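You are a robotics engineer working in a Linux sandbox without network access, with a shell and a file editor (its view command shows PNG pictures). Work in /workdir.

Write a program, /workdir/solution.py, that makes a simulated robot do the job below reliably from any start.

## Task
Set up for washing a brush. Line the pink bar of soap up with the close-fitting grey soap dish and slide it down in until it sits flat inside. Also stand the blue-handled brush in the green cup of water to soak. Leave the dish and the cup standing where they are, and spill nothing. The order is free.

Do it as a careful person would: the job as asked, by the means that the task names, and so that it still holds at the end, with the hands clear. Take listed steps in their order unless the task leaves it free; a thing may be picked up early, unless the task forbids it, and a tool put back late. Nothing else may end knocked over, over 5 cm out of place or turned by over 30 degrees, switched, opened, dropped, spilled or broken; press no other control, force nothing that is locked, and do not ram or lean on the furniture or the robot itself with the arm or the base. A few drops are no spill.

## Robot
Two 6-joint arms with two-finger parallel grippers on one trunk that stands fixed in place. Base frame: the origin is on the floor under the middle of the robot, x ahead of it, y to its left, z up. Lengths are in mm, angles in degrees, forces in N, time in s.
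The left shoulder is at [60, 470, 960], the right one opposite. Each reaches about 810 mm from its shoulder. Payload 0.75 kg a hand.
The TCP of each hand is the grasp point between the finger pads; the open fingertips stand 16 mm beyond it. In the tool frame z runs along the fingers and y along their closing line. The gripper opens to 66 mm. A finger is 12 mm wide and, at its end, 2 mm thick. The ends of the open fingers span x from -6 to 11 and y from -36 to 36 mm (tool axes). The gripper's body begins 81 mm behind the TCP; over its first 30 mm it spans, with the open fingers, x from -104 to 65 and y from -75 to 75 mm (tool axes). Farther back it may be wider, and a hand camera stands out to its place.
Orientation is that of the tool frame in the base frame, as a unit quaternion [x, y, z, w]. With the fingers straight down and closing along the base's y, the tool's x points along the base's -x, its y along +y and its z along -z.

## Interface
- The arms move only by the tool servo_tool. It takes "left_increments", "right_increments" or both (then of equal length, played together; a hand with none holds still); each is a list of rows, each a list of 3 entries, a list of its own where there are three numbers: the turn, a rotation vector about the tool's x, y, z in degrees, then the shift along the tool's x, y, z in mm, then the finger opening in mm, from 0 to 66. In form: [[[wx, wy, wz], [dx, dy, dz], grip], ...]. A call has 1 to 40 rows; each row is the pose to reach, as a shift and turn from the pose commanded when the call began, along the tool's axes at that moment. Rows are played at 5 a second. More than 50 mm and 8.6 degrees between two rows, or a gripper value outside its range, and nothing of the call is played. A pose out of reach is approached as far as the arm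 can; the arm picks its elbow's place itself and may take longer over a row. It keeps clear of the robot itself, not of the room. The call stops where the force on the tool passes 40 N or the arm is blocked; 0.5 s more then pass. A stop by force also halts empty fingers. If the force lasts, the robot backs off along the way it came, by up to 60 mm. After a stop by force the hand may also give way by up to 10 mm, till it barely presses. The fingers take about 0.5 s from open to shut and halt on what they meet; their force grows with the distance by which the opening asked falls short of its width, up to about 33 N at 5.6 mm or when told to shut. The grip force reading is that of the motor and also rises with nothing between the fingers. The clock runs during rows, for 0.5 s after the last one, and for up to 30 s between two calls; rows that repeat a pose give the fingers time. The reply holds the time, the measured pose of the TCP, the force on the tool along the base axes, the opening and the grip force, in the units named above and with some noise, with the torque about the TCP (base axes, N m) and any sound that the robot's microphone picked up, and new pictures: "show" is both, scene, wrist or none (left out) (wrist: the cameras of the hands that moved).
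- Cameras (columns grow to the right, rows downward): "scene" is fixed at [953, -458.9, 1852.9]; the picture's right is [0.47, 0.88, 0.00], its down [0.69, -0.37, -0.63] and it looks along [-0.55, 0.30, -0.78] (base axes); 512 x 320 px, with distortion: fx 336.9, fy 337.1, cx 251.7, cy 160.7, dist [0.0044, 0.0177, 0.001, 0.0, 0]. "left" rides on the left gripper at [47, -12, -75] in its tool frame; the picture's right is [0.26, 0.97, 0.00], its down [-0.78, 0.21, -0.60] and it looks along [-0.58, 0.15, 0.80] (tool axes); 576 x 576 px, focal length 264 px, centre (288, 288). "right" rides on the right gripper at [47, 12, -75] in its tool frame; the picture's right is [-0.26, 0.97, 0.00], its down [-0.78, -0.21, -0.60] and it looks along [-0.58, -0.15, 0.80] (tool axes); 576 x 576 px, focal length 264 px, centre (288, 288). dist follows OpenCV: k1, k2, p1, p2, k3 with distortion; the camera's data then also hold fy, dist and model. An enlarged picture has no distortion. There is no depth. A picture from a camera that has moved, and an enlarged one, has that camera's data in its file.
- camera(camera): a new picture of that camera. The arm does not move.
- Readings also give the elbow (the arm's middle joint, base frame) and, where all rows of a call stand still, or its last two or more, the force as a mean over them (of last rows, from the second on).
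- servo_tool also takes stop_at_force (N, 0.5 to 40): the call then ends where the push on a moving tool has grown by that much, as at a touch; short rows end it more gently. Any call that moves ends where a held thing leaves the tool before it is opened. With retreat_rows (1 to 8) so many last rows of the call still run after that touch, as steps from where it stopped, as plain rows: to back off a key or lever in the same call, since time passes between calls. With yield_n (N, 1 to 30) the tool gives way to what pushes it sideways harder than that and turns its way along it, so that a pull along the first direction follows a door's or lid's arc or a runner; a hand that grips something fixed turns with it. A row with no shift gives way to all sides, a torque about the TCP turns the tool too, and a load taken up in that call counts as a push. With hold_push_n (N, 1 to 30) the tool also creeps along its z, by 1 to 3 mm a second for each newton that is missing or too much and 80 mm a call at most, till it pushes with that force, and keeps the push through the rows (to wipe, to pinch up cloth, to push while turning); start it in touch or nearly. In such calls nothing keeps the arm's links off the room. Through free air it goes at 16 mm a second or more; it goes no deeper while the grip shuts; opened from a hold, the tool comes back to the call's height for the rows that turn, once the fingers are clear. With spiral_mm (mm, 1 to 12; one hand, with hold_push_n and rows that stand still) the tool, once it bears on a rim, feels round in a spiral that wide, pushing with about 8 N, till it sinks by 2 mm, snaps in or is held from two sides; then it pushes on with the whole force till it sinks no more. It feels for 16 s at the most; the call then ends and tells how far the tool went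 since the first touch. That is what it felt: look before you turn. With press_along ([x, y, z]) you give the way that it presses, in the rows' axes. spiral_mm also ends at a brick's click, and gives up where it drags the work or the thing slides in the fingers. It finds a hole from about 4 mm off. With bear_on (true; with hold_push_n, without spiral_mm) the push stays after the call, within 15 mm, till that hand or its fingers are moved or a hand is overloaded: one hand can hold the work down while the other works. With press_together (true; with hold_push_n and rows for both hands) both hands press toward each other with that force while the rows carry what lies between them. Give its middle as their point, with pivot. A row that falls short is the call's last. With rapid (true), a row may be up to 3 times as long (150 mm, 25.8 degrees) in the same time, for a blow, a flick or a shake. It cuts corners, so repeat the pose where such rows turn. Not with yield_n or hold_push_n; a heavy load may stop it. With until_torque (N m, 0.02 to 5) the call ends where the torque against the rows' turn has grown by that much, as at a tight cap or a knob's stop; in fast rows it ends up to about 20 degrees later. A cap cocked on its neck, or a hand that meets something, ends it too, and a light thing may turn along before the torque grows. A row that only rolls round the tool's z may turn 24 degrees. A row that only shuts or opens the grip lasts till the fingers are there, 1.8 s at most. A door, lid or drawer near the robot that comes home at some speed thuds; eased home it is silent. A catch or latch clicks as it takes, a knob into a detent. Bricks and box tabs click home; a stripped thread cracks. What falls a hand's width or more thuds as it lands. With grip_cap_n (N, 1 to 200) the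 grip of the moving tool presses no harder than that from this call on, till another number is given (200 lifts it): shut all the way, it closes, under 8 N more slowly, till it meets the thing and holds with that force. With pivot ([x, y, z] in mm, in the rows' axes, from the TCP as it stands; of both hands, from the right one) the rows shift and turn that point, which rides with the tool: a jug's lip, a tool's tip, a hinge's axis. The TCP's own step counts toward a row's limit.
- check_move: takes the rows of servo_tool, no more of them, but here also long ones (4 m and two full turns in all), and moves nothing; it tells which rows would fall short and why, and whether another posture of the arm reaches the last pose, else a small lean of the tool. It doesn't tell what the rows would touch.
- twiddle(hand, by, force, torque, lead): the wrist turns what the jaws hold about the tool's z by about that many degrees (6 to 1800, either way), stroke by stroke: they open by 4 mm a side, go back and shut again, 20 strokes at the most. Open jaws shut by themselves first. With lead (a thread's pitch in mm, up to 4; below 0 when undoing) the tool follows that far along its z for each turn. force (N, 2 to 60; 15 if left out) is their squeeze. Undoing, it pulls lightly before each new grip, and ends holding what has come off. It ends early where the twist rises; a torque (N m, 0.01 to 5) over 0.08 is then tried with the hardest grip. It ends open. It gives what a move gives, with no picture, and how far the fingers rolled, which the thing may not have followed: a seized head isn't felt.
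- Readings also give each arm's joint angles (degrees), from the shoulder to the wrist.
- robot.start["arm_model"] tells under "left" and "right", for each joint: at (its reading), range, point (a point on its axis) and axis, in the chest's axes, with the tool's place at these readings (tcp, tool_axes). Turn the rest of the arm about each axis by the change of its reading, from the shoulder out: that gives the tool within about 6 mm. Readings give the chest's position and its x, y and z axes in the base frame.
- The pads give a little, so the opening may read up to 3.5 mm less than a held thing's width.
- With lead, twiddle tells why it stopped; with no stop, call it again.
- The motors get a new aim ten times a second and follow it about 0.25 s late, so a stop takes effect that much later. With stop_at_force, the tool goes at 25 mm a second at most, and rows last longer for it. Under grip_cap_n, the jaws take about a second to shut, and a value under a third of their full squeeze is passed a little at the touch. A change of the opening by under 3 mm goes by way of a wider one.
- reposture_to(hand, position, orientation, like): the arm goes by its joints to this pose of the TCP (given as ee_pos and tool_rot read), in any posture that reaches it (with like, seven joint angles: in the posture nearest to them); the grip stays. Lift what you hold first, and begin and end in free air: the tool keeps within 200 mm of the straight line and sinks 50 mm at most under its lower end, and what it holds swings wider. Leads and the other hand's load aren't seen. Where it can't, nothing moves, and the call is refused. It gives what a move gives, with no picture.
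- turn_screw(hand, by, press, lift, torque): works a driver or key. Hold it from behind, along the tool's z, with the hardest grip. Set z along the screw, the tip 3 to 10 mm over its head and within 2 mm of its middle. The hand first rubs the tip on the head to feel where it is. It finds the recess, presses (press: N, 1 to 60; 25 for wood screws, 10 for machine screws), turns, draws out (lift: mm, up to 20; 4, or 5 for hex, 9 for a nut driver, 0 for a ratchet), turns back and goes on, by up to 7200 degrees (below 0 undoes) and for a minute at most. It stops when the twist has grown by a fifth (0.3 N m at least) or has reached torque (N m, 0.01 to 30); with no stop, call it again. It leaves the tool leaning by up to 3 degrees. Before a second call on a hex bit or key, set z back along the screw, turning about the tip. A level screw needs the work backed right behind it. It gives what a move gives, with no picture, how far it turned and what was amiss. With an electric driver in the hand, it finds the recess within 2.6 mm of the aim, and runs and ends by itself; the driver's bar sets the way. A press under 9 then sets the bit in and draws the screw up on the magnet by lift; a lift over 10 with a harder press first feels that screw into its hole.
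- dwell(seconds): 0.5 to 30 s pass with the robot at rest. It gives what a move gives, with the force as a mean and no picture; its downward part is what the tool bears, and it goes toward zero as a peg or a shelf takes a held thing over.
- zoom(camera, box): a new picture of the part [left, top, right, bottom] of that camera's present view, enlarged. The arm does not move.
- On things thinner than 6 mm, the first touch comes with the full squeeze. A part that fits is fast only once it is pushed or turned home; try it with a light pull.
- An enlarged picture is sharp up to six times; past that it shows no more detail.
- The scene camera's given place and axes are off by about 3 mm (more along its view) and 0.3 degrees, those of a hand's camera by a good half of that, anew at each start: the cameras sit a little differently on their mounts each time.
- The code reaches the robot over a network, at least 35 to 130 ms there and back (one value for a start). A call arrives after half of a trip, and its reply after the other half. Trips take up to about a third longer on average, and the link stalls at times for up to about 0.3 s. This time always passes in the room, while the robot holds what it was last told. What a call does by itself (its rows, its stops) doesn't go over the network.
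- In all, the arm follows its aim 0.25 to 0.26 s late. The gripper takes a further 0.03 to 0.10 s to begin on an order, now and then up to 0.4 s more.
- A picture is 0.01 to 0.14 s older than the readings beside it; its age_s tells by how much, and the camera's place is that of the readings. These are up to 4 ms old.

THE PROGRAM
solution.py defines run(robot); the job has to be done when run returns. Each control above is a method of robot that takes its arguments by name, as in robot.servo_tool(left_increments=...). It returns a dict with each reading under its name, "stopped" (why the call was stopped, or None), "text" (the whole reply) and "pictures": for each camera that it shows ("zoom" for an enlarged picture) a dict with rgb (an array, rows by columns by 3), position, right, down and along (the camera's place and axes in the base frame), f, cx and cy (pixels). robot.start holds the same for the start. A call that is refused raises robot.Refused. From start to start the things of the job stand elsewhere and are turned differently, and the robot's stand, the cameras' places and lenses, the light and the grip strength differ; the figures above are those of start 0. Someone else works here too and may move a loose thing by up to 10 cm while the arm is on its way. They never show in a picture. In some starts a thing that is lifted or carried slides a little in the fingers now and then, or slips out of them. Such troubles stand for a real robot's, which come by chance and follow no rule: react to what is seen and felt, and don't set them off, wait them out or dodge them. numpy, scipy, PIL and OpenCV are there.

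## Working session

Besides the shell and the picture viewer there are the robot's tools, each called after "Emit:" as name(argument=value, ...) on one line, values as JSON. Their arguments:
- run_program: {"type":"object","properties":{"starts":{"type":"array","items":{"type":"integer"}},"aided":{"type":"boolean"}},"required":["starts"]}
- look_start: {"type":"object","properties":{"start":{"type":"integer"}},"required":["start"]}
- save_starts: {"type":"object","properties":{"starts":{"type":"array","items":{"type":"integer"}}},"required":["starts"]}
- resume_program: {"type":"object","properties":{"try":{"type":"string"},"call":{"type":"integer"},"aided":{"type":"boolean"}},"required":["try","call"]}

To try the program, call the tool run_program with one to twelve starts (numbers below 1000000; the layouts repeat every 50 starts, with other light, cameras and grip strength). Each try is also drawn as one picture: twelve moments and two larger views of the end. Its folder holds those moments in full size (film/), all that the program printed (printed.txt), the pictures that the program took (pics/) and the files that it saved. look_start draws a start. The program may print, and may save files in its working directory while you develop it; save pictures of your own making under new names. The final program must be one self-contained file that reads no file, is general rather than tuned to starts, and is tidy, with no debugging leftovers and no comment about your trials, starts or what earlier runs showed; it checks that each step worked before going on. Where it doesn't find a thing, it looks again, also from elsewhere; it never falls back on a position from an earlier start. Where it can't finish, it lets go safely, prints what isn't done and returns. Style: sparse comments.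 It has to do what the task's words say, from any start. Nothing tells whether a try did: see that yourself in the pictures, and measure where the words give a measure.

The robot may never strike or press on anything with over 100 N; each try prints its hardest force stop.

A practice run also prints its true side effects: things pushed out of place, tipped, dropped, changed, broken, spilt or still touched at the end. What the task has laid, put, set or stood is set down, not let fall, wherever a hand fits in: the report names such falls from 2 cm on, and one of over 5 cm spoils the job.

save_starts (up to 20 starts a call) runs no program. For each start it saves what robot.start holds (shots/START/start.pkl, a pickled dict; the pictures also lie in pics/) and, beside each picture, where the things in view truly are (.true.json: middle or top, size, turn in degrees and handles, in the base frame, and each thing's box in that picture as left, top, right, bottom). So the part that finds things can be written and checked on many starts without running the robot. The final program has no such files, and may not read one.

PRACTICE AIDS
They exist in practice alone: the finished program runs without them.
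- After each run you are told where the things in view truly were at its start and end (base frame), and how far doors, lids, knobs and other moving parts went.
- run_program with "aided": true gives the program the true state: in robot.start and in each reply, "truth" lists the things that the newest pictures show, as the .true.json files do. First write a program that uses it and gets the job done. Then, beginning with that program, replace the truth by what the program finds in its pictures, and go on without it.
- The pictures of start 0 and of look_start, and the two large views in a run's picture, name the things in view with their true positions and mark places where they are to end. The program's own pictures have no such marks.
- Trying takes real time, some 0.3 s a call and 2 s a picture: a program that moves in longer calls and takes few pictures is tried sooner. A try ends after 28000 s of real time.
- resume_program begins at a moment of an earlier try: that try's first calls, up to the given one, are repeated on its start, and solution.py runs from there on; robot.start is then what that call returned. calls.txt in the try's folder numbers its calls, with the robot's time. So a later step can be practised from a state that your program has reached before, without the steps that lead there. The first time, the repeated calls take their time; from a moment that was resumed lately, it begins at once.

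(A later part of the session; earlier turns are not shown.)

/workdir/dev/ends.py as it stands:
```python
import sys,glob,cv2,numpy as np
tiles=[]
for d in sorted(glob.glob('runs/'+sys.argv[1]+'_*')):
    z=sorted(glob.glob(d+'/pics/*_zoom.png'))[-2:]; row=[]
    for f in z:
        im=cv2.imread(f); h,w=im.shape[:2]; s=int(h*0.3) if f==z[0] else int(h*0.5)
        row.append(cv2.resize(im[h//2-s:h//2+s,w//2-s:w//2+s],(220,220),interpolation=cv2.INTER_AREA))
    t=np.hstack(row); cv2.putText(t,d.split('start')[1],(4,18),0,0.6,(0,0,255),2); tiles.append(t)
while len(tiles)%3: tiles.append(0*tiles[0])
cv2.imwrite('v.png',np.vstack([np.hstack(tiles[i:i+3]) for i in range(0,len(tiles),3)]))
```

View /workdir/v.png

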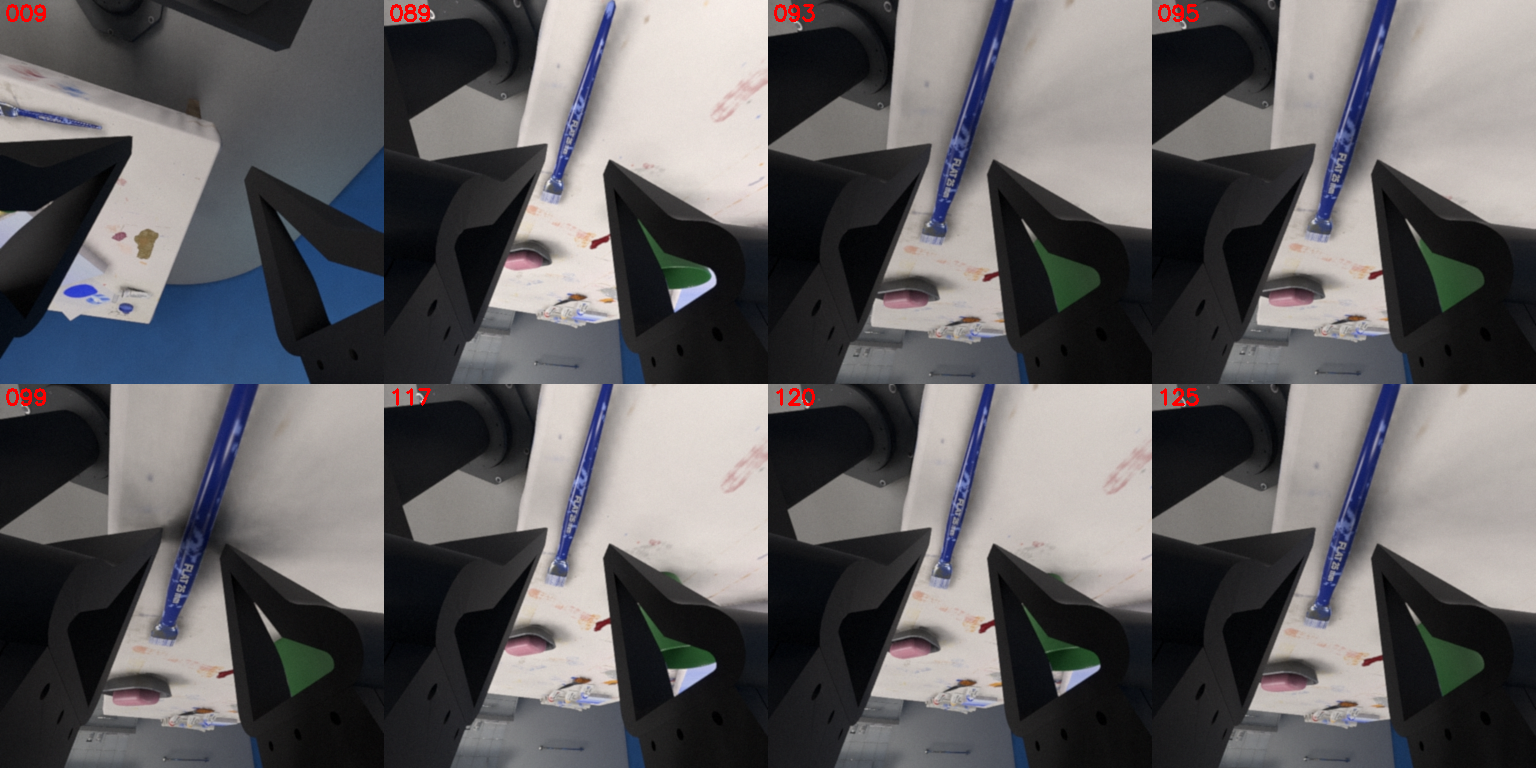

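Emit:
run_program(starts=[2097,2098,2099,2100,2101,2102,2103,2104,2105,2106,2107,2108])

```text
start 2097: the program ran to its end; ended at 133 s after 110 calls; force stops 0; side effects: none; picture: runs/067_start2097/film.png
truly, at the start (base frame, mm): brush soap middle [548.0, -390.0, 875.0], turned -24.0 degrees; soap dish top [471.0, -84.0, 870.0], turned 96.0 degrees; blue flat brush middle [410.0, 238.0, 866.0], turned -102.0 degrees; mixing cup middle [517.0, 166.0, 910.0], turned -25.0 degrees; blue flat brush bristles middle [389.0, 135.0, 864.0], turned to 0.4 degrees (shut 0.0, open 55.0); soap dish middle [471.0, -84.0, 872.0], turned 96.0 degrees
truly, at the end (base frame, mm): brush soap middle [470.0, -87.0, 884.0], turned 95.0 degrees; soap dish top [471.0, -84.0, 870.0], turned 96.0 degrees; blue flat brush middle [531.0, 136.0, 972.0], turned 117.0 degrees; mixing cup middle [517.0, 166.0, 910.0], turned -25.0 degrees
truly, parts that move: blue flat brush bristles turns from 0 (shut) to 55 (open) degrees: 0.4 at the start, 0 to 0.4 on the way, 0.4 at the end; wide flat brush bristles turns from 0 (shut) to 55 (open) degrees: 0.6 at the start, 0.6 to 0.6 on the way, 0.6 at the end; mist bottle button slides from 0 (shut) to 6 (open) mm: -0 at the start, -0 to -0 on the way, -0 at the end
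Working on the soap.
Working on the brush.
Done: the soap lies in the dish and the brush stands in the cup.

start 2098: the program ran to its end; ended at 123 s after 99 calls; force stops 0; side effects: none; picture: runs/067_start2098/film.png
truly, at the start (base frame, mm): brush soap middle [626.0, -204.0, 875.0], turned -59.0 degrees; soap dish top [600.0, -70.0, 870.0], turned 0.0 degrees; blue flat brush middle [586.0, 94.0, 866.0], turned 102.0 degrees; mixing cup middle [556.0, 247.0, 910.0], turned 107.0 degrees; blue flat brush bristles middle [564.0, 197.0, 864.0], turned to 0.4 degrees (shut 0.0, open 55.0); soap dish middle [600.0, -70.0, 872.0], turned 0.0 degrees
truly, at the end (base frame, mm): brush soap middle [602.0, -81.0, 884.0], turned -1.0 degrees; soap dish top [600.0, -70.0, 870.0], turned 0.0 degrees; blue flat brush middle [586.0, 260.0, 972.0], turned -155.0 degrees; mixing cup middle [556.0, 247.0, 910.0], turned 107.0 degrees
truly, parts that move: blue flat brush bristles turns from 0 (shut) to 55 (open) degrees: 0.4 at the start, 0 to 0.4 on the way, 0.4 at the end; wide flat brush bristles turns from 0 (shut) to 55 (open) degrees: 0.6 at the start, 0.6 to 0.6 on the way, 0.6 at the end; mist bottle button slides from 0 (shut) to 6 (open) mm: -0 at the start, -0 to -0 on the way, -0 at the end
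Working on the soap.
Setback: it slipped out.
Working on the brush.
Done: the soap lies in the dish and the brush stands in the cup.

start 2099: the program ran to its end; ended at 137 s after 124 calls; force stops 0; side effects: none; picture: runs/067_start2099/film.png
truly, at the start (base frame, mm): brush soap middle [573.0, -303.0, 875.0], turned -92.0 degrees; soap dish top [555.0, -132.0, 870.0], turned 36.0 degrees; blue flat brush middle [496.0, 130.0, 866.0], turned 144.0 degrees; mixing cup middle [433.0, 293.0, 910.0], turned 174.0 degrees; blue flat brush bristles middle [411.0, 191.0, 864.0], turned to 0.4 degrees (shut 0.0, open 55.0)
truly, at the end (base frame, mm): brush soap middle [555.0, -133.0, 884.0], turned -144.0 degrees; soap dish top [555.0, -132.0, 870.0], turned 36.0 degrees; blue flat brush middle [444.0, 262.0, 972.0], turned 111.0 degrees; mixing cup middle [433.0, 293.0, 910.0], turned 174.0 degrees
truly, parts that move: blue flat brush bristles turns from 0 (shut) to 55 (open) degrees: 0.4 at the start, 0 to 0.4 on the way, 0.3 at the end; wide flat brush bristles turns from 0 (shut) to 55 (open) degrees: 0.6 at the start, 0.6 to 0.6 on the way, 0.6 at the end; mist bottle button slides from 0 (shut) to 6 (open) mm: -0 at the start, -0 to -0 on the way, -0 at the end
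Working on the soap.
Setback: the soap is not where it was.
Working on the soap.
Working on the brush.
Done: the soap lies in the dish and the brush stands in the cup.

start 2100: the program ran to its end; ended at 175 s after 139 calls; force stops 0; side effects: none; picture: runs/067_start2100/film.png
truly, at the start (base frame, mm): brush soap middle [555.0, -266.0, 875.0], turned -43.0 degrees; soap dish top [416.0, -173.0, 870.0], turned 48.0 degrees; blue flat brush middle [566.0, 24.0, 866.0], turned -124.0 degrees; mixing cup middle [578.0, 333.0, 910.0], turned -23.0 degrees; blue flat brush bristles middle [507.0, -63.0, 864.0], turned to 0.4 degrees (shut 0.0, open 55.0); soap dish middle [416.0, -173.0, 872.0], turned 48.0 degrees
truly, at the end (base frame, mm): brush soap middle [418.0, -173.0, 884.0], turned -134.0 degrees; soap dish top [416.0, -173.0, 870.0], turned 48.0 degrees; blue flat brush middle [597.0, 306.0, 972.0], turned 126.0 degrees; mixing cup middle [578.0, 333.0, 910.0], turned -23.0 degrees; soap dish middle [416.0, -173.0, 872.0], turned 48.0 degrees
truly, parts that move: blue flat brush bristles turns from 0 (shut) to 55 (open) degrees: 0.4 at the start, 0 to 0.4 on the way, 0.4 at the end; wide flat brush bristles turns from 0 (shut) to 55 (open) degrees: 0.6 at the start, 0.6 to 0.6 on the way, 0.6 at the end; mist bottle button slides from 0 (shut) to 6 (open) mm: -0 at the start, -0 to -0 on the way, -0 at the end
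Working on the soap.
Working on the brush.
Working on the brush.
Done: the soap lies in the dish and the brush stands in the cup.

start 2101: the program ran to its end; ended at 137 s after 114 calls; force stops 0; side effects: none; picture: runs/067_start2101/film.png
truly, at the start (base frame, mm): brush soap middle [563.0, -288.0, 875.0], turned -6.0 degrees; soap dish top [538.0, -132.0, 870.0], turned -61.0 degrees; blue flat brush middle [400.0, -2.0, 866.0], turned -70.0 degrees; mixing cup middle [472.0, 303.0, 910.0], turned -165.0 degrees; blue flat brush bristles middle [437.0, -101.0, 864.0], turned to 0.4 degrees (shut 0.0, open 55.0)
truly, at the end (base frame, mm): brush soap middle [542.0, -130.0, 884.0], turned -60.0 degrees; soap dish top [538.0, -132.0, 870.0], turned -61.0 degrees; blue flat brush middle [471.0, 270.0, 973.0], turned 88.0 degrees; mixing cup middle [472.0, 303.0, 910.0], turned -165.0 degrees
truly, parts that move: blue flat brush bristles turns from 0 (shut) to 55 (open) degrees: 0.4 at the start, 0 to 0.4 on the way, 0.4 at the end; wide flat brush bristles turns from 0 (shut) to 55 (open) degrees: 0.6 at the start, 0.6 to 0.6 on the way, 0.6 at the end; mist bottle button slides from 0 (shut) to 6 (open) mm: -0 at the start, -0 to -0 on the way, -0 at the end
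Working on the soap.
Working on the brush.
Done: the soap lies in the dish and the brush stands in the cup.

start 2102: the program ran to its end; ended at 154 s after 126 calls; force stops 0; side effects: none; picture: runs/067_start2102/film.png
truly, at the start (base frame, mm): brush soap middle [457.0, -263.0, 875.0], turned 29.0 degrees; soap dish top [529.0, -86.0, 870.0], turned -139.0 degrees; blue flat brush middle [487.0, 33.0, 866.0], turned -168.0 degrees; mixing cup middle [520.0, 174.0, 910.0], turned -138.0 degrees; blue flat brush bristles middle [384.0, 11.0, 864.0], turned to 0.4 degrees (shut 0.0, open 55.0); soap dish middle [529.0, -86.0, 872.0], turned -139.0 degrees
truly, at the end (base frame, mm): brush soap middle [528.0, -85.0, 884.0], turned 42.0 degrees; soap dish top [529.0, -86.0, 870.0], turned -139.0 degrees; blue flat brush middle [536.0, 145.0, 972.0], turned 120.0 degrees; mixing cup middle [520.0, 174.0, 910.0], turned -138.0 degrees
truly, parts that move: blue flat brush bristles turns from 0 (shut) to 55 (open) degrees: 0.4 at the start, 0 to 0.4 on the way, 0.3 at the end; wide flat brush bristles turns from 0 (shut) to 55 (open) degrees: 0.6 at the start, 0.6 to 0.6 on the way, 0.6 at the end
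Working on the soap.
Setback: the soap is not where it was.
Working on the soap.
Working on the brush.
Done: the soap lies in the dish and the brush stands in the cup.

start 2103: the program ran to its end; ended at 132 s after 106 calls; force stops 0; side effects: none; picture: runs/067_start2103/film.png
truly, at the start (base frame, mm): brush soap middle [437.0, -225.0, 875.0], turned -174.0 degrees; soap dish top [522.0, -4.0, 870.0], turned -97.0 degrees; blue flat brush middle [432.0, 129.0, 866.0], turned 22.0 degrees; mixing cup middle [438.0, 237.0, 910.0], turned -14.0 degrees; blue flat brush bristles middle [529.0, 168.0, 864.0], turned to 0.4 degrees (shut 0.0, open 55.0); soap dish middle [522.0, -4.0, 872.0], turned -97.0 degrees
truly, at the end (base frame, mm): brush soap middle [522.0, -5.0, 884.0], turned -97.0 degrees; soap dish top [522.0, -4.0, 870.0], turned -97.0 degrees; blue flat brush middle [424.0, 207.0, 972.0], turned 66.0 degrees; mixing cup middle [438.0, 237.0, 910.0], turned -14.0 degrees
truly, parts that move: blue flat brush bristles turns from 0 (shut) to 55 (open) degrees: 0.4 at the start, 0 to 0.4 on the way, 0.4 at the end; wide flat brush bristles turns from 0 (shut) to 55 (open) degrees: 0.6 at the start, 0.6 to 0.6 on the way, 0.6 at the end
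Working on the soap.
Working on the brush.
Done: the soap lies in the dish and the brush stands in the cup.

start 2104: the program ran to its end; ended at 208 s after 159 calls; force stops 0; side effects: none; picture: runs/067_start2104/film.png
truly, at the start (base frame, mm): brush soap middle [510.0, -252.0, 875.0], turned 71.0 degrees; soap dish top [553.0, -12.0, 870.0], turned 179.0 degrees; blue flat brush middle [554.0, 194.0, 866.0], turned 179.0 degrees; mixing cup middle [575.0, 309.0, 910.0], turned -141.0 degrees; blue flat brush bristles middle [449.0, 195.0, 864.0], turned to 0.4 degrees (shut 0.0, open 55.0); soap dish middle [553.0, -12.0, 872.0], turned 179.0 degrees
truly, at the end (base frame, mm): brush soap middle [554.0, -12.0, 884.0], turned -1.0 degrees; soap dish top [552.0, -14.0, 870.0], turned 180.0 degrees; blue flat brush middle [583.0, 277.0, 973.0], turned 101.0 degrees; mixing cup middle [575.0, 309.0, 910.0], turned -141.0 degrees
truly, parts that move: blue flat brush bristles turns from 0 (shut) to 55 (open) degrees: 0.4 at the start, -0.7 to 0.4 on the way, 0.3 at the end; wide flat brush bristles turns from 0 (shut) to 55 (open) degrees: 0.6 at the start, 0.6 to 0.6 on the way, 0.6 at the end
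Working on the soap.
Working on the brush.
Working on the brush.
Setback: the brush is not where it was.
Working on the brush.
Done: the soap lies in the dish and the brush stands in the cup.

start 2105: the program ran to its end; ended at 129 s after 100 calls; force stops 0; side effects: none; picture: runs/067_start2105/film.png
truly, at the start (base frame, mm): brush soap middle [422.0, -210.0, 875.0], turned 1.0 degrees; soap dish top [456.0, -32.0, 870.0], turned -124.0 degrees; blue flat brush middle [432.0, 232.0, 866.0], turned -126.0 degrees; mixing cup middle [557.0, 167.0, 910.0], turned -104.0 degrees; blue flat brush bristles middle [371.0, 147.0, 864.0], turned to 0.4 degrees (shut 0.0, open 55.0); soap dish middle [456.0, -32.0, 872.0], turned -124.0 degrees
truly, at the end (base frame, mm): brush soap middle [456.0, -30.0, 884.0], turned 56.0 degrees; soap dish top [456.0, -32.0, 870.0], turned -124.0 degrees; blue flat brush middle [572.0, 138.0, 972.0], turned 118.0 degrees; mixing cup middle [557.0, 167.0, 910.0], turned -104.0 degrees
truly, parts that move: blue flat brush bristles turns from 0 (shut) to 55 (open) degrees: 0.4 at the start, 0 to 0.4 on the way, 0.3 at the end; wide flat brush bristles turns from 0 (shut) to 55 (open) degrees: 0.6 at the start, 0.6 to 0.6 on the way, 0.6 at the end
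Working on the soap.
Working on the brush.
Done: the soap lies in the dish and the brush stands in the cup.

start 2106: the program ran to its end; ended at 162 s after 133 calls; force stops 0; side effects: none; picture: runs/067_start2106/film.png
truly, at the start (base frame, mm): brush soap middle [402.0, -241.0, 875.0], turned 137.0 degrees; soap dish top [542.0, -8.0, 870.0], turned -161.0 degrees; blue flat brush middle [391.0, 263.0, 866.0], turned -105.0 degrees; mixing cup middle [516.0, 301.0, 910.0], turned 5.0 degrees; blue flat brush bristles middle [363.0, 162.0, 864.0], turned to 0.4 degrees (shut 0.0, open 55.0); soap dish middle [542.0, -8.0, 872.0], turned -161.0 degrees
truly, at the end (base frame, mm): brush soap middle [543.0, -10.0, 884.0], turned -160.0 degrees; soap dish top [542.0, -8.0, 870.0], turned -161.0 degrees; blue flat brush middle [523.0, 268.0, 973.0], turned 99.0 degrees; mixing cup middle [516.0, 301.0, 910.0], turned 5.0 degrees
truly, parts that move: blue flat brush bristles turns from 0 (shut) to 55 (open) degrees: 0.4 at the start, 0 to 0.5 on the way, 0.2 at the end; wide flat brush bristles turns from 0 (shut) to 55 (open) degrees: 0.6 at the start, 0.6 to 0.6 on the way, 0.6 at the end
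Working on the soap.
Working on the brush.
Setback: it slipped out.
Working on the brush.
Done: the soap lies in the dish and the brush stands in the cup.

start 2107: the program ran to its end; ended at 122 s after 97 calls; force stops 0; side effects: none; picture: runs/067_start2107/film.png
truly, at the start (base frame, mm): brush soap middle [510.0, -222.0, 875.0], turned 87.0 degrees; soap dish top [461.0, -47.0, 870.0], turned 148.0 degrees; blue flat brush middle [388.0, 292.0, 866.0], turned -76.0 degrees; mixing cup middle [531.0, 249.0, 910.0], turned 53.0 degrees; blue flat brush bristles middle [413.0, 190.0, 864.0], turned to 0.4 degrees (shut 0.0, open 55.0); soap dish middle [461.0, -47.0, 872.0], turned 148.0 degrees
truly, at the end (base frame, mm): brush soap middle [463.0, -46.0, 884.0], turned -33.0 degrees; soap dish top [461.0, -47.0, 870.0], turned 148.0 degrees; blue flat brush middle [535.0, 216.0, 973.0], turned 95.0 degrees; mixing cup middle [531.0, 249.0, 910.0], turned 53.0 degrees; wide flat brush middle [620.0, -448.0, 866.0], turned 83.0 degrees
truly, parts that move: blue flat brush bristles turns from 0 (shut) to 55 (open) degrees: 0.4 at the start, 0 to 0.4 on the way, 0.2 at the end; wide flat brush bristles turns from 0 (shut) to 55 (open) degrees: 0.6 at the start, 0.6 to 0.6 on the way, 0.6 at the end; mist bottle button slides from 0 (shut) to 6 (open) mm: -0 at the start, -0 to -0 on the way, -0 at the end
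Working on the soap.
Working on the brush.
Done: the soap lies in the dish and the brush stands in the cup.

start 2108: the program ran to its end; ended at 211 s after 165 calls; force stops 0; side effects: none; picture: runs/067_start2108/film.png
truly, at the start (base frame, mm): brush soap middle [424.0, -196.0, 875.0], turned -45.0 degrees; soap dish top [544.0, 27.0, 870.0], turned -107.0 degrees; blue flat brush middle [443.0, 162.0, 866.0], turned 161.0 degrees; mixing cup middle [488.0, 265.0, 910.0], turned -96.0 degrees; blue flat brush bristles middle [343.0, 195.0, 864.0], turned to 0.4 degrees (shut 0.0, open 55.0); soap dish middle [544.0, 27.0, 872.0], turned -107.0 degrees
truly, at the end (base frame, mm): brush soap middle [546.0, 26.0, 884.0], turned 73.0 degrees; soap dish top [544.0, 27.0, 870.0], turned -107.0 degrees; blue flat brush middle [485.0, 232.0, 972.0], turned 86.0 degrees; mixing cup middle [488.0, 265.0, 910.0], turned -96.0 degrees
truly, parts that move: blue flat brush bristles turns from 0 (shut) to 55 (open) degrees: 0.4 at the start, 0 to 0.4 on the way, 0.4 at the end; wide flat brush bristles turns from 0 (shut) to 55 (open) degrees: 0.6 at the start, 0.6 to 0.6 on the way, 0.6 at the end
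Working on the soap.
Setback: the soap is not where it was.
Working on the soap.
Working on the brush.
Working on the brush.
Done: the soap lies in the dish and the brush stands in the cup.
```

```bash
cd /workdir && python dev/ends.py 067; cp v.png m0.png; cat runs/067_start2098/calls.txt | awk '{printf "%s:%s:%s  ", $1,$2,$4}' | cut -c1-1200; echo; ls runs/067_start2098/pics | grep png | tr '\n' ' '
```

```text
1:2.0:reposture_to  2:4.0:reposture_to  3:4.2:zoom  4:4.3:zoom  5:4.4:zoom  6:4.6:zoom  7:4.8:zoom  8:4.9:zoom  9:5.1:zoom  10:5.2:zoom  11:5.3:zoom  12:5.9:camera  13:6.3:camera  14:7.1:zoom  15:7.7:zoom  16:8.1:zoom  17:8.5:zoom  18:8.8:zoom  19:8.9:zoom  20:14.3:servo_tool  21:14.4:camera  22:15.1:zoom  23:17.8:servo_tool  24:19.4:servo_tool  25:21.1:servo_tool  26:21.2:camera  27:22.1:zoom  28:24.6:servo_tool  29:24.8:camera  30:25.5:zoom  31:27.4:servo_tool  32:30.0:servo_tool  33:30.1:camera  34:31.0:zoom  35:31.2:zoom  36:34.1:servo_tool  37:35.9:servo_tool  38:39.7:servo_tool  39:43.4:servo_tool  40:44.3:reposture_to  41:46.1:servo_tool  42:46.2:zoom  43:46.4:zoom  44:46.6:zoom  45:46.8:zoom  46:46.9:zoom  47:49.0:servo_tool  48:54.5:servo_tool  49:56.1:servo_tool  50:56.2:camera  51:56.9:zoom  52:59.8:servo_tool  53:61.5:servo_tool  54:63.1:servo_tool  55:63.3:camera  56:64.0:zoom  57:65.5:servo_tool  58:67.1:servo_tool  59:67.2:camera  60:67.9:zoom  61:70.8:servo_tool  62:70.9:camera  63:73.2:servo_tool  64:75.9:servo_tool  65:76.0:camera  66:76.7:zoom  67:76.9:zoom  68:80.7:servo_tool  69:84.3:servo_tool  70:87.0:servo_tool  71:87.1:camera  72:87.3:zoom  73:90.5:servo_to

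000_left.png 000_right.png 000_scene.png 003_zoom.png 004_zoom.png 005_zoom.png 006_zoom.png 007_zoom.png 008_zoom.png 009_zoom.png 011_zoom.png 012_zoom.png 013_left.png 014_right.png 015_zoom.png 016_zoom.png 017_zoom.png 018_zoom.png 019_zoom.png 020_zoom.png 023_right.png 024_zoom.png 029_right.png 030_zoom.png 033_right.png 034_zoom.png 038_right.png 039_zoom.png 040_zoom.png 049_zoom.png 050_zoom.png 051_zoom.png 052_zoom.png 053_zoom.png 059_left.png 060_zoom.png 065_left.png 066_zoom.png 070_left.png 071_zoom.png 074_left.png 078_left.png 079_zoom.png 080_zoom.png 085_left.png 086_zoom.png 091_left.png 092_zoom.png 097_left.png 098_zoom.png 101_left.png 102_zoom.png 108_left.png 109_zoom.png 116_zoom.png 117_zoom.png 118_zoom.png 119_zoom.png 
```

View /workdir/m0.png

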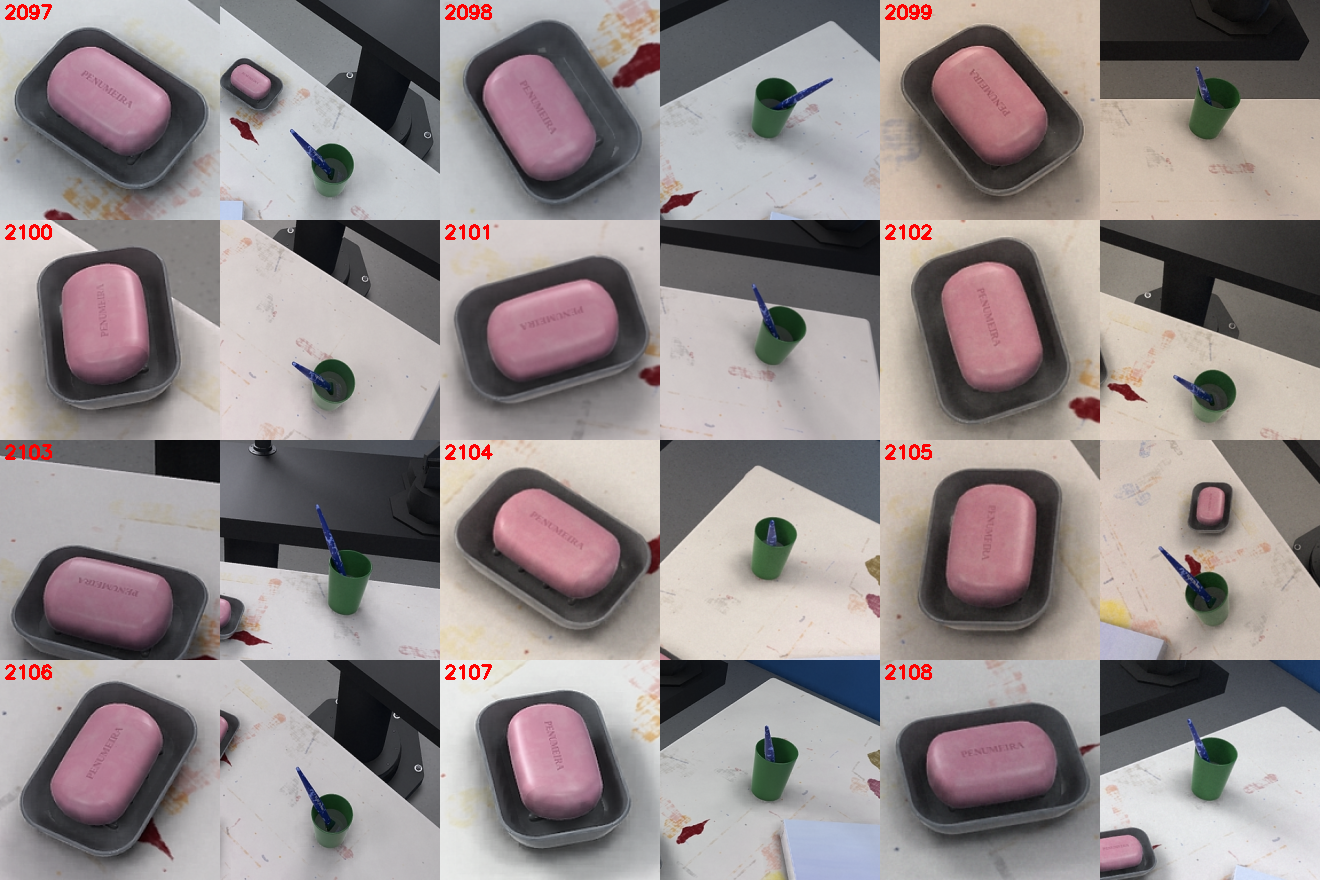

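View /workdir/runs/067_start2098/film.png

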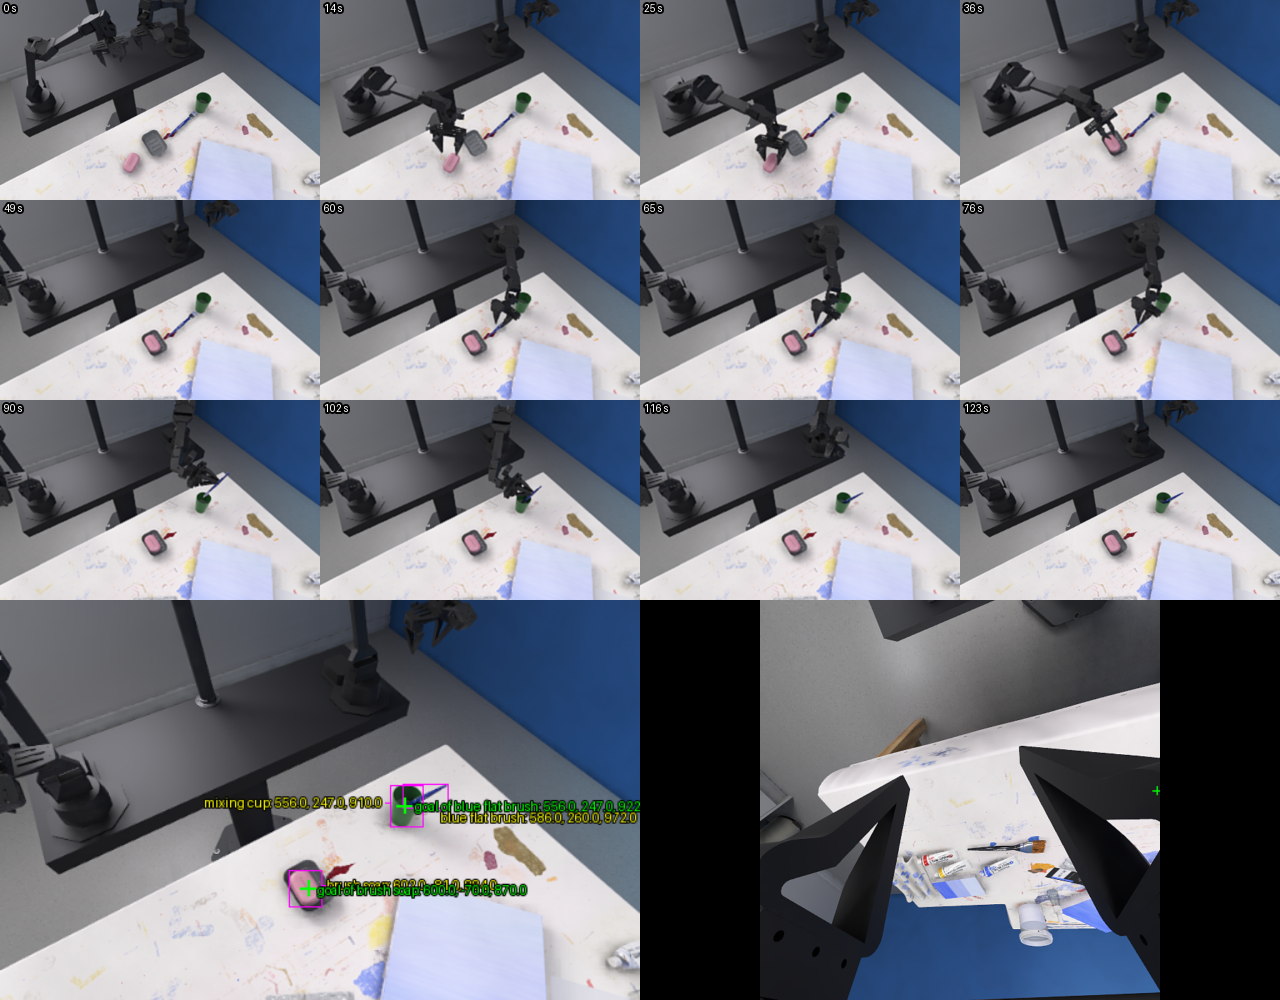

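Emit:
run_program(starts=[2109,2110,2111,2112,2113,2114,2115,2116,2117,2118,2119,2120])

```text
start 2109: the program ran to its end; ended at 202 s after 155 calls; force stops 0; side effects: none; picture: runs/068_start2109/film.png
truly, at the start (base frame, mm): brush soap middle [457.0, -349.0, 875.0], turned 163.0 degrees; soap dish top [428.0, -146.0, 870.0], turned -169.0 degrees; blue flat brush middle [468.0, -13.0, 866.0], turned 163.0 degrees; mixing cup middle [507.0, 128.0, 910.0], turned -130.0 degrees; soap dish middle [428.0, -146.0, 872.0], turned -169.0 degrees; blue flat brush bristles middle [368.0, 18.0, 864.0], turned to 0.4 degrees (shut 0.0, open 55.0)
truly, at the end (base frame, mm): brush soap middle [429.0, -147.0, 884.0], turned -169.0 degrees; soap dish top [428.0, -146.0, 870.0], turned -169.0 degrees; blue flat brush middle [514.0, 96.0, 972.0], turned 102.0 degrees; mixing cup middle [507.0, 128.0, 910.0], turned -131.0 degrees
truly, parts that move: blue flat brush bristles turns from 0 (shut) to 55 (open) degrees: 0.4 at the start, 0 to 0.4 on the way, 0.2 at the end; wide flat brush bristles turns from 0 (shut) to 55 (open) degrees: 0.6 at the start, 0.6 to 0.6 on the way, 0.6 at the end
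Working on the soap.
Setback: it slipped out.
Working on the soap.
Working on the soap.
Working on the brush.
Done: the soap lies in the dish and the brush stands in the cup.

start 2110: the program ran to its end; ended at 133 s after 106 calls; force stops 0; side effects: none; picture: runs/068_start2110/film.png
truly, at the start (base frame, mm): brush soap middle [394.0, -358.0, 875.0], turned 84.0 degrees; soap dish top [437.0, -177.0, 870.0], turned 137.0 degrees; blue flat brush middle [364.0, 51.0, 866.0], turned -71.0 degrees; mixing cup middle [522.0, 223.0, 910.0], turned -81.0 degrees; soap dish middle [437.0, -177.0, 872.0], turned 137.0 degrees; blue flat brush bristles middle [398.0, -49.0, 864.0], turned to 0.4 degrees (shut 0.0, open 55.0)
truly, at the end (base frame, mm): brush soap middle [438.0, -177.0, 884.0], turned 137.0 degrees; soap dish top [437.0, -177.0, 870.0], turned 137.0 degrees; blue flat brush middle [524.0, 190.0, 972.0], turned 95.0 degrees; mixing cup middle [522.0, 223.0, 910.0], turned -81.0 degrees; soap dish middle [437.0, -177.0, 872.0], turned 137.0 degrees; wide flat brush middle [620.0, -548.0, 866.0], turned 83.0 degrees; wide flat brush bristles middle [633.0, -434.0, 866.0], turned to 0.6 degrees (shut 0.0, open 55.0)
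truly, parts that move: blue flat brush bristles turns from 0 (shut) to 55 (open) degrees: 0.4 at the start, 0.1 to 0.6 on the way, 0.3 at the end; wide flat brush bristles turns from 0 (shut) to 55 (open) degrees: 0.6 at the start, 0.6 to 0.6 on the way, 0.6 at the end
Working on the soap.
Working on the brush.
Done: the soap lies in the dish and the brush stands in the cup.

start 2111: the program ran to its end; ended at 280 s after 201 calls; force stops 0; side effects: none; picture: runs/068_start2111/film.png
truly, at the start (base frame, mm): brush soap middle [590.0, -365.0, 875.0], turned -58.0 degrees; soap dish top [612.0, 2.0, 870.0], turned -53.0 degrees; blue flat brush middle [473.0, 17.0, 866.0], turned 78.0 degrees; mixing cup middle [605.0, 164.0, 910.0], turned -74.0 degrees; blue flat brush bristles middle [495.0, 120.0, 864.0], turned to 0.4 degrees (shut 0.0, open 55.0)
truly, at the end (base frame, mm): brush soap middle [611.0, 3.0, 884.0], turned -52.0 degrees; soap dish top [612.0, 2.0, 870.0], turned -53.0 degrees; blue flat brush middle [638.0, 165.0, 972.0], turned -179.0 degrees; mixing cup middle [605.0, 164.0, 910.0], turned -74.0 degrees
truly, parts that move: blue flat brush bristles turns from 0 (shut) to 55 (open) degrees: 0.4 at the start, 0 to 0.4 on the way, 0.2 at the end; wide flat brush bristles turns from 0 (shut) to 55 (open) degrees: 0.6 at the start, 0.6 to 0.6 on the way, 0.6 at the end; mist bottle button slides from 0 (shut) to 6 (open) mm: -0 at the start, -0 to -0 on the way, -0 at the end
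Working on the soap.
Working on the soap.
Working on the soap.
Working on the brush.
Done: the soap lies in the dish and the brush stands in the cup.

start 2112: the program ran to its end; ended at 144 s after 122 calls; force stops 0; side effects: none; picture: runs/068_start2112/film.png
truly, at the start (base frame, mm): brush soap middle [458.0, -185.0, 875.0], turned -164.0 degrees; soap dish top [500.0, -70.0, 870.0], turned 0.0 degrees; blue flat brush middle [501.0, 59.0, 866.0], turned 147.0 degrees; mixing cup middle [542.0, 326.0, 910.0], turned -148.0 degrees; blue flat brush bristles middle [412.0, 115.0, 864.0], turned to 0.4 degrees (shut 0.0, open 55.0); soap dish middle [500.0, -70.0, 872.0], turned 0.0 degrees
truly, at the end (base frame, mm): brush soap middle [498.0, -69.0, 884.0], turned -3.0 degrees; soap dish top [500.0, -70.0, 870.0], turned 0.0 degrees; blue flat brush middle [564.0, 301.0, 973.0], turned 130.0 degrees; mixing cup middle [542.0, 326.0, 910.0], turned -148.0 degrees; wide flat brush middle [620.0, -498.0, 866.0], turned 83.0 degrees
truly, parts that move: blue flat brush bristles turns from 0 (shut) to 55 (open) degrees: 0.4 at the start, 0 to 0.4 on the way, 0.4 at the end; wide flat brush bristles turns from 0 (shut) to 55 (open) degrees: 0.6 at the start, 0.6 to 0.6 on the way, 0.6 at the end
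Working on the soap.
Setback: the soap is not where it was.
Working on the soap.
Working on the brush.
Done: the soap lies in the dish and the brush stands in the cup.

start 2113: the program ran to its end; ended at 179 s after 166 calls; force stops 0; side effects: brush blue on the floor; brush blue was dropped, not set down; picture: runs/068_start2113/film.png
truly, at the start (base frame, mm): brush soap middle [502.0, -192.0, 875.0], turned -74.0 degrees; soap dish top [538.0, -3.0, 870.0], turned 81.0 degrees; blue flat brush middle [343.0, 200.0, 866.0], turned -101.0 degrees; mixing cup middle [439.0, 368.0, 910.0], turned -159.0 degrees; blue flat brush bristles middle [323.0, 97.0, 864.0], turned to 0.4 degrees (shut 0.0, open 55.0); soap dish middle [538.0, -3.0, 872.0], turned 81.0 degrees
truly, at the end (base frame, mm): brush soap middle [538.0, -3.0, 884.0], turned -99.0 degrees; soap dish top [538.0, -3.0, 870.0], turned 81.0 degrees; blue flat brush middle [250.0, 193.0, 6.0], turned -111.0 degrees; mixing cup middle [439.0, 368.0, 910.0], turned -159.0 degrees; wide flat brush middle [620.0, -498.0, 866.0], turned 83.0 degrees; wide flat brush bristles middle [633.0, -384.0, 866.0], turned to 0.6 degrees (shut 0.0, open 55.0)
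truly, parts that move: blue flat brush bristles turns from 0 (shut) to 55 (open) degrees: 0.4 at the start, 0.2 to 0.4 on the way, 0.2 at the end; wide flat brush bristles turns from 0 (shut) to 55 (open) degrees: 0.6 at the start, 0.6 to 0.6 on the way, 0.6 at the end; mist bottle button slides from 0 (shut) to 6 (open) mm: -0 at the start, -0 to -0 on the way, -0 at the end
Working on the soap.
Working on the brush.
Setback: it slipped out.
Working on the brush.
Setback: it or the cup is not to be seen.
Working on the brush.
Setback: it or the cup is not to be seen.
Working on the brush.
Setback: it or the cup is not to be seen.
Not done: the brush is not in the cup.

start 2114: the program ran to its end; ended at 116 s after 104 calls; force stops 0; side effects: none; picture: runs/068_start2114/film.png
truly, at the start (base frame, mm): brush soap middle [427.0, -245.0, 875.0], turned -170.0 degrees; soap dish top [414.0, -33.0, 870.0], turned 61.0 degrees; blue flat brush middle [232.0, -13.0, 866.0], turned 92.0 degrees; mixing cup middle [389.0, 153.0, 910.0], turned -3.0 degrees; blue flat brush bristles middle [227.0, 92.0, 864.0], turned to 0.4 degrees (shut 0.0, open 55.0); soap dish middle [414.0, -33.0, 872.0], turned 61.0 degrees
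truly, at the end (base frame, mm): brush soap middle [415.0, -34.0, 884.0], turned -119.0 degrees; soap dish top [414.0, -33.0, 870.0], turned 61.0 degrees; blue flat brush middle [397.0, 121.0, 972.0], turned 107.0 degrees; mixing cup middle [389.0, 153.0, 910.0], turned -3.0 degrees; wide flat brush middle [520.0, -548.0, 866.0], turned 83.0 degrees; wide flat brush bristles middle [533.0, -434.0, 866.0], turned to 0.6 degrees (shut 0.0, open 55.0); cobalt blue paint tube middle [609.0, -559.0, 871.0], turned -72.0 degrees
truly, parts that move: blue flat brush bristles turns from 0 (shut) to 55 (open) degrees: 0.4 at the start, -1.6 to 0.4 on the way, 0.3 at the end; wide flat brush bristles turns from 0 (shut) to 55 (open) degrees: 0.6 at the start, 0.6 to 0.6 on the way, 0.6 at the end; mist bottle button slides from 0 (shut) to 6 (open) mm: -0 at the start, -0 to -0 on the way, -0 at the end
Working on the soap.
Working on the brush.
Done: the soap lies in the dish and the brush stands in the cup.

start 2115: the program ran to its end; ended at 123 s after 106 calls; force stops 0; side effects: none; picture: runs/068_start2115/film.png
truly, at the start (base frame, mm): brush soap middle [522.0, -328.0, 875.0], turned -91.0 degrees; soap dish top [472.0, -32.0, 870.0], turned -68.0 degrees; blue flat brush middle [490.0, 126.0, 866.0], turned -144.0 degrees; mixing cup middle [478.0, 394.0, 910.0], turned 148.0 degrees; blue flat brush bristles middle [405.0, 64.0, 864.0], turned to 0.4 degrees (shut 0.0, open 55.0); soap dish middle [472.0, -32.0, 872.0], turned -68.0 degrees
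truly, at the end (base frame, mm): brush soap middle [468.0, -36.0, 884.0], turned 109.0 degrees; soap dish top [471.0, -34.0, 870.0], turned -68.0 degrees; blue flat brush middle [472.0, 362.0, 973.0], turned 85.0 degrees; mixing cup middle [478.0, 394.0, 910.0], turned 148.0 degrees
truly, parts that move: blue flat brush bristles turns from 0 (shut) to 55 (open) degrees: 0.4 at the start, 0 to 0.4 on the way, 0.4 at the end; wide flat brush bristles turns from 0 (shut) to 55 (open) degrees: 0.6 at the start, 0.6 to 0.6 on the way, 0.6 at the end
Working on the soap.
Working on the brush.
Done: the soap lies in the dish and the brush stands in the cup.

start 2116: the program ran to its end; ended at 140 s after 123 calls; force stops 0; side effects: none; picture: runs/068_start2116/film.png
truly, at the start (base frame, mm): brush soap middle [524.0, -331.0, 875.0], turned 87.0 degrees; soap dish top [478.0, -85.0, 870.0], turned -103.0 degrees; blue flat brush middle [386.0, 197.0, 866.0], turned -95.0 degrees; mixing cup middle [585.0, 309.0, 910.0], turned 28.0 degrees; blue flat brush bristles middle [377.0, 93.0, 864.0], turned to 0.4 degrees (shut 0.0, open 55.0); soap dish middle [478.0, -85.0, 872.0], turned -103.0 degrees
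truly, at the end (base frame, mm): brush soap middle [476.0, -85.0, 884.0], turned 75.0 degrees; soap dish top [478.0, -85.0, 870.0], turned -103.0 degrees; blue flat brush middle [606.0, 283.0, 972.0], turned 128.0 degrees; mixing cup middle [585.0, 309.0, 910.0], turned 28.0 degrees
truly, parts that move: blue flat brush bristles turns from 0 (shut) to 55 (open) degrees: 0.4 at the start, 0 to 0.5 on the way, 0.5 at the end; wide flat brush bristles turns from 0 (shut) to 55 (open) degrees: 0.6 at the start, 0.6 to 0.6 on the way, 0.6 at the end; mist bottle button slides from 0 (shut) to 6 (open) mm: -0 at the start, -0 to -0 on the way, -0 at the end
Working on the soap.
Setback: the soap is not where it was.
Working on the soap.
Working on the brush.
Done: the soap lies in the dish and the brush stands in the cup.

start 2117: the program ran to its end; ended at 140 s after 124 calls; force stops 0; side effects: none; picture: runs/068_start2117/film.png
truly, at the start (base frame, mm): brush soap middle [462.0, -353.0, 875.0], turned 111.0 degrees; soap dish top [518.0, -175.0, 870.0], turned -160.0 degrees; blue flat brush middle [375.0, 85.0, 866.0], turned 124.0 degrees; mixing cup middle [544.0, 318.0, 910.0], turned 16.0 degrees; blue flat brush bristles middle [315.0, 171.0, 864.0], turned to 0.4 degrees (shut 0.0, open 55.0); soap dish middle [518.0, -175.0, 872.0], turned -160.0 degrees
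truly, at the end (base frame, mm): brush soap middle [519.0, -174.0, 884.0], turned 22.0 degrees; soap dish top [518.0, -175.0, 870.0], turned -160.0 degrees; blue flat brush middle [550.0, 286.0, 972.0], turned 102.0 degrees; mixing cup middle [544.0, 318.0, 910.0], turned 16.0 degrees; wide flat brush middle [620.0, -498.0, 866.0], turned 83.0 degrees
truly, parts that move: blue flat brush bristles turns from 0 (shut) to 55 (open) degrees: 0.4 at the start, 0 to 0.4 on the way, 0.3 at the end; wide flat brush bristles turns from 0 (shut) to 55 (open) degrees: 0.6 at the start, 0.6 to 0.6 on the way, 0.6 at the end
Working on the soap.
Setback: it slipped out.
Working on the soap.
Working on the brush.
Done: the soap lies in the dish and the brush stands in the cup.

start 2118: the program ran to its end; ended at 118 s after 104 calls; force stops 0; side effects: none; picture: runs/068_start2118/film.png
truly, at the start (base frame, mm): brush soap middle [426.0, -217.0, 875.0], turned -122.0 degrees; soap dish top [568.0, -50.0, 870.0], turned 86.0 degrees; blue flat brush middle [470.0, 115.0, 866.0], turned 137.0 degrees; mixing cup middle [506.0, 309.0, 910.0], turned 12.0 degrees; blue flat brush bristles middle [392.0, 186.0, 864.0], turned to 0.4 degrees (shut 0.0, open 55.0); soap dish middle [568.0, -50.0, 872.0], turned 86.0 degrees
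truly, at the end (base frame, mm): brush soap middle [570.0, -50.0, 884.0], turned -95.0 degrees; soap dish top [568.0, -50.0, 870.0], turned 86.0 degrees; blue flat brush middle [538.0, 318.0, 972.0], turned -163.0 degrees; mixing cup middle [506.0, 309.0, 910.0], turned 12.0 degrees
truly, parts that move: blue flat brush bristles turns from 0 (shut) to 55 (open) degrees: 0.4 at the start, 0 to 0.4 on the way, 0.4 at the end; wide flat brush bristles turns from 0 (shut) to 55 (open) degrees: 0.6 at the start, 0.6 to 0.6 on the way, 0.6 at the end
Working on the soap.
Working on the brush.
Done: the soap lies in the dish and the brush stands in the cup.

start 2119: the program ran to its end; ended at 123 s after 102 calls; force stops 0; side effects: none; picture: runs/068_start2119/film.png
truly, at the start (base frame, mm): brush soap middle [472.0, -228.0, 875.0], turned -104.0 degrees; soap dish top [484.0, -30.0, 870.0], turned -148.0 degrees; blue flat brush middle [336.0, 231.0, 866.0], turned -86.0 degrees; mixing cup middle [483.0, 249.0, 910.0], turned -90.0 degrees; blue flat brush bristles middle [343.0, 127.0, 864.0], turned to 0.4 degrees (shut 0.0, open 55.0); soap dish middle [484.0, -30.0, 872.0], turned -148.0 degrees
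truly, at the end (base frame, mm): brush soap middle [483.0, -32.0, 884.0], turned -148.0 degrees; soap dish top [484.0, -30.0, 870.0], turned -148.0 degrees; blue flat brush middle [482.0, 216.0, 972.0], turned 89.0 degrees; mixing cup middle [483.0, 249.0, 910.0], turned -90.0 degrees; wide flat brush middle [620.0, -498.0, 866.0], turned 83.0 degrees
truly, parts that move: blue flat brush bristles turns from 0 (shut) to 55 (open) degrees: 0.4 at the start, 0 to 0.4 on the way, 0.4 at the end; wide flat brush bristles turns from 0 (shut) to 55 (open) degrees: 0.6 at the start, 0.6 to 0.6 on the way, 0.6 at the end
Working on the soap.
Working on the brush.
Done: the soap lies in the dish and the brush stands in the cup.

start 2120: the program ran to its end; ended at 122 s after 106 calls; force stops 0; side effects: none; picture: runs/068_start2120/film.png
truly, at the start (base frame, mm): brush soap middle [552.0, -392.0, 875.0], turned -19.0 degrees; soap dish top [533.0, -176.0, 870.0], turned -64.0 degrees; blue flat brush middle [456.0, 120.0, 866.0], turned -118.0 degrees; mixing cup middle [589.0, 363.0, 910.0], turned 60.0 degrees; blue flat brush bristles middle [407.0, 27.0, 864.0], turned to 0.4 degrees (shut 0.0, open 55.0); soap dish middle [533.0, -176.0, 872.0], turned -64.0 degrees
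truly, at the end (base frame, mm): brush soap middle [535.0, -174.0, 884.0], turned -65.0 degrees; soap dish top [533.0, -176.0, 870.0], turned -64.0 degrees; blue flat brush middle [602.0, 333.0, 972.0], turned 114.0 degrees; mixing cup middle [589.0, 363.0, 910.0], turned 60.0 degrees
truly, parts that move: blue flat brush bristles turns from 0 (shut) to 55 (open) degrees: 0.4 at the start, 0 to 0.4 on the way, 0.2 at the end; wide flat brush bristles turns from 0 (shut) to 55 (open) degrees: 0.6 at the start, 0.6 to 0.6 on the way, 0.6 at the end; mist bottle button slides from 0 (shut) to 6 (open) mm: -0 at the start, -0 to -0 on the way, -0 at the end
Working on the soap.
Working on the brush.
Done: the soap lies in the dish and the brush stands in the cup.
```

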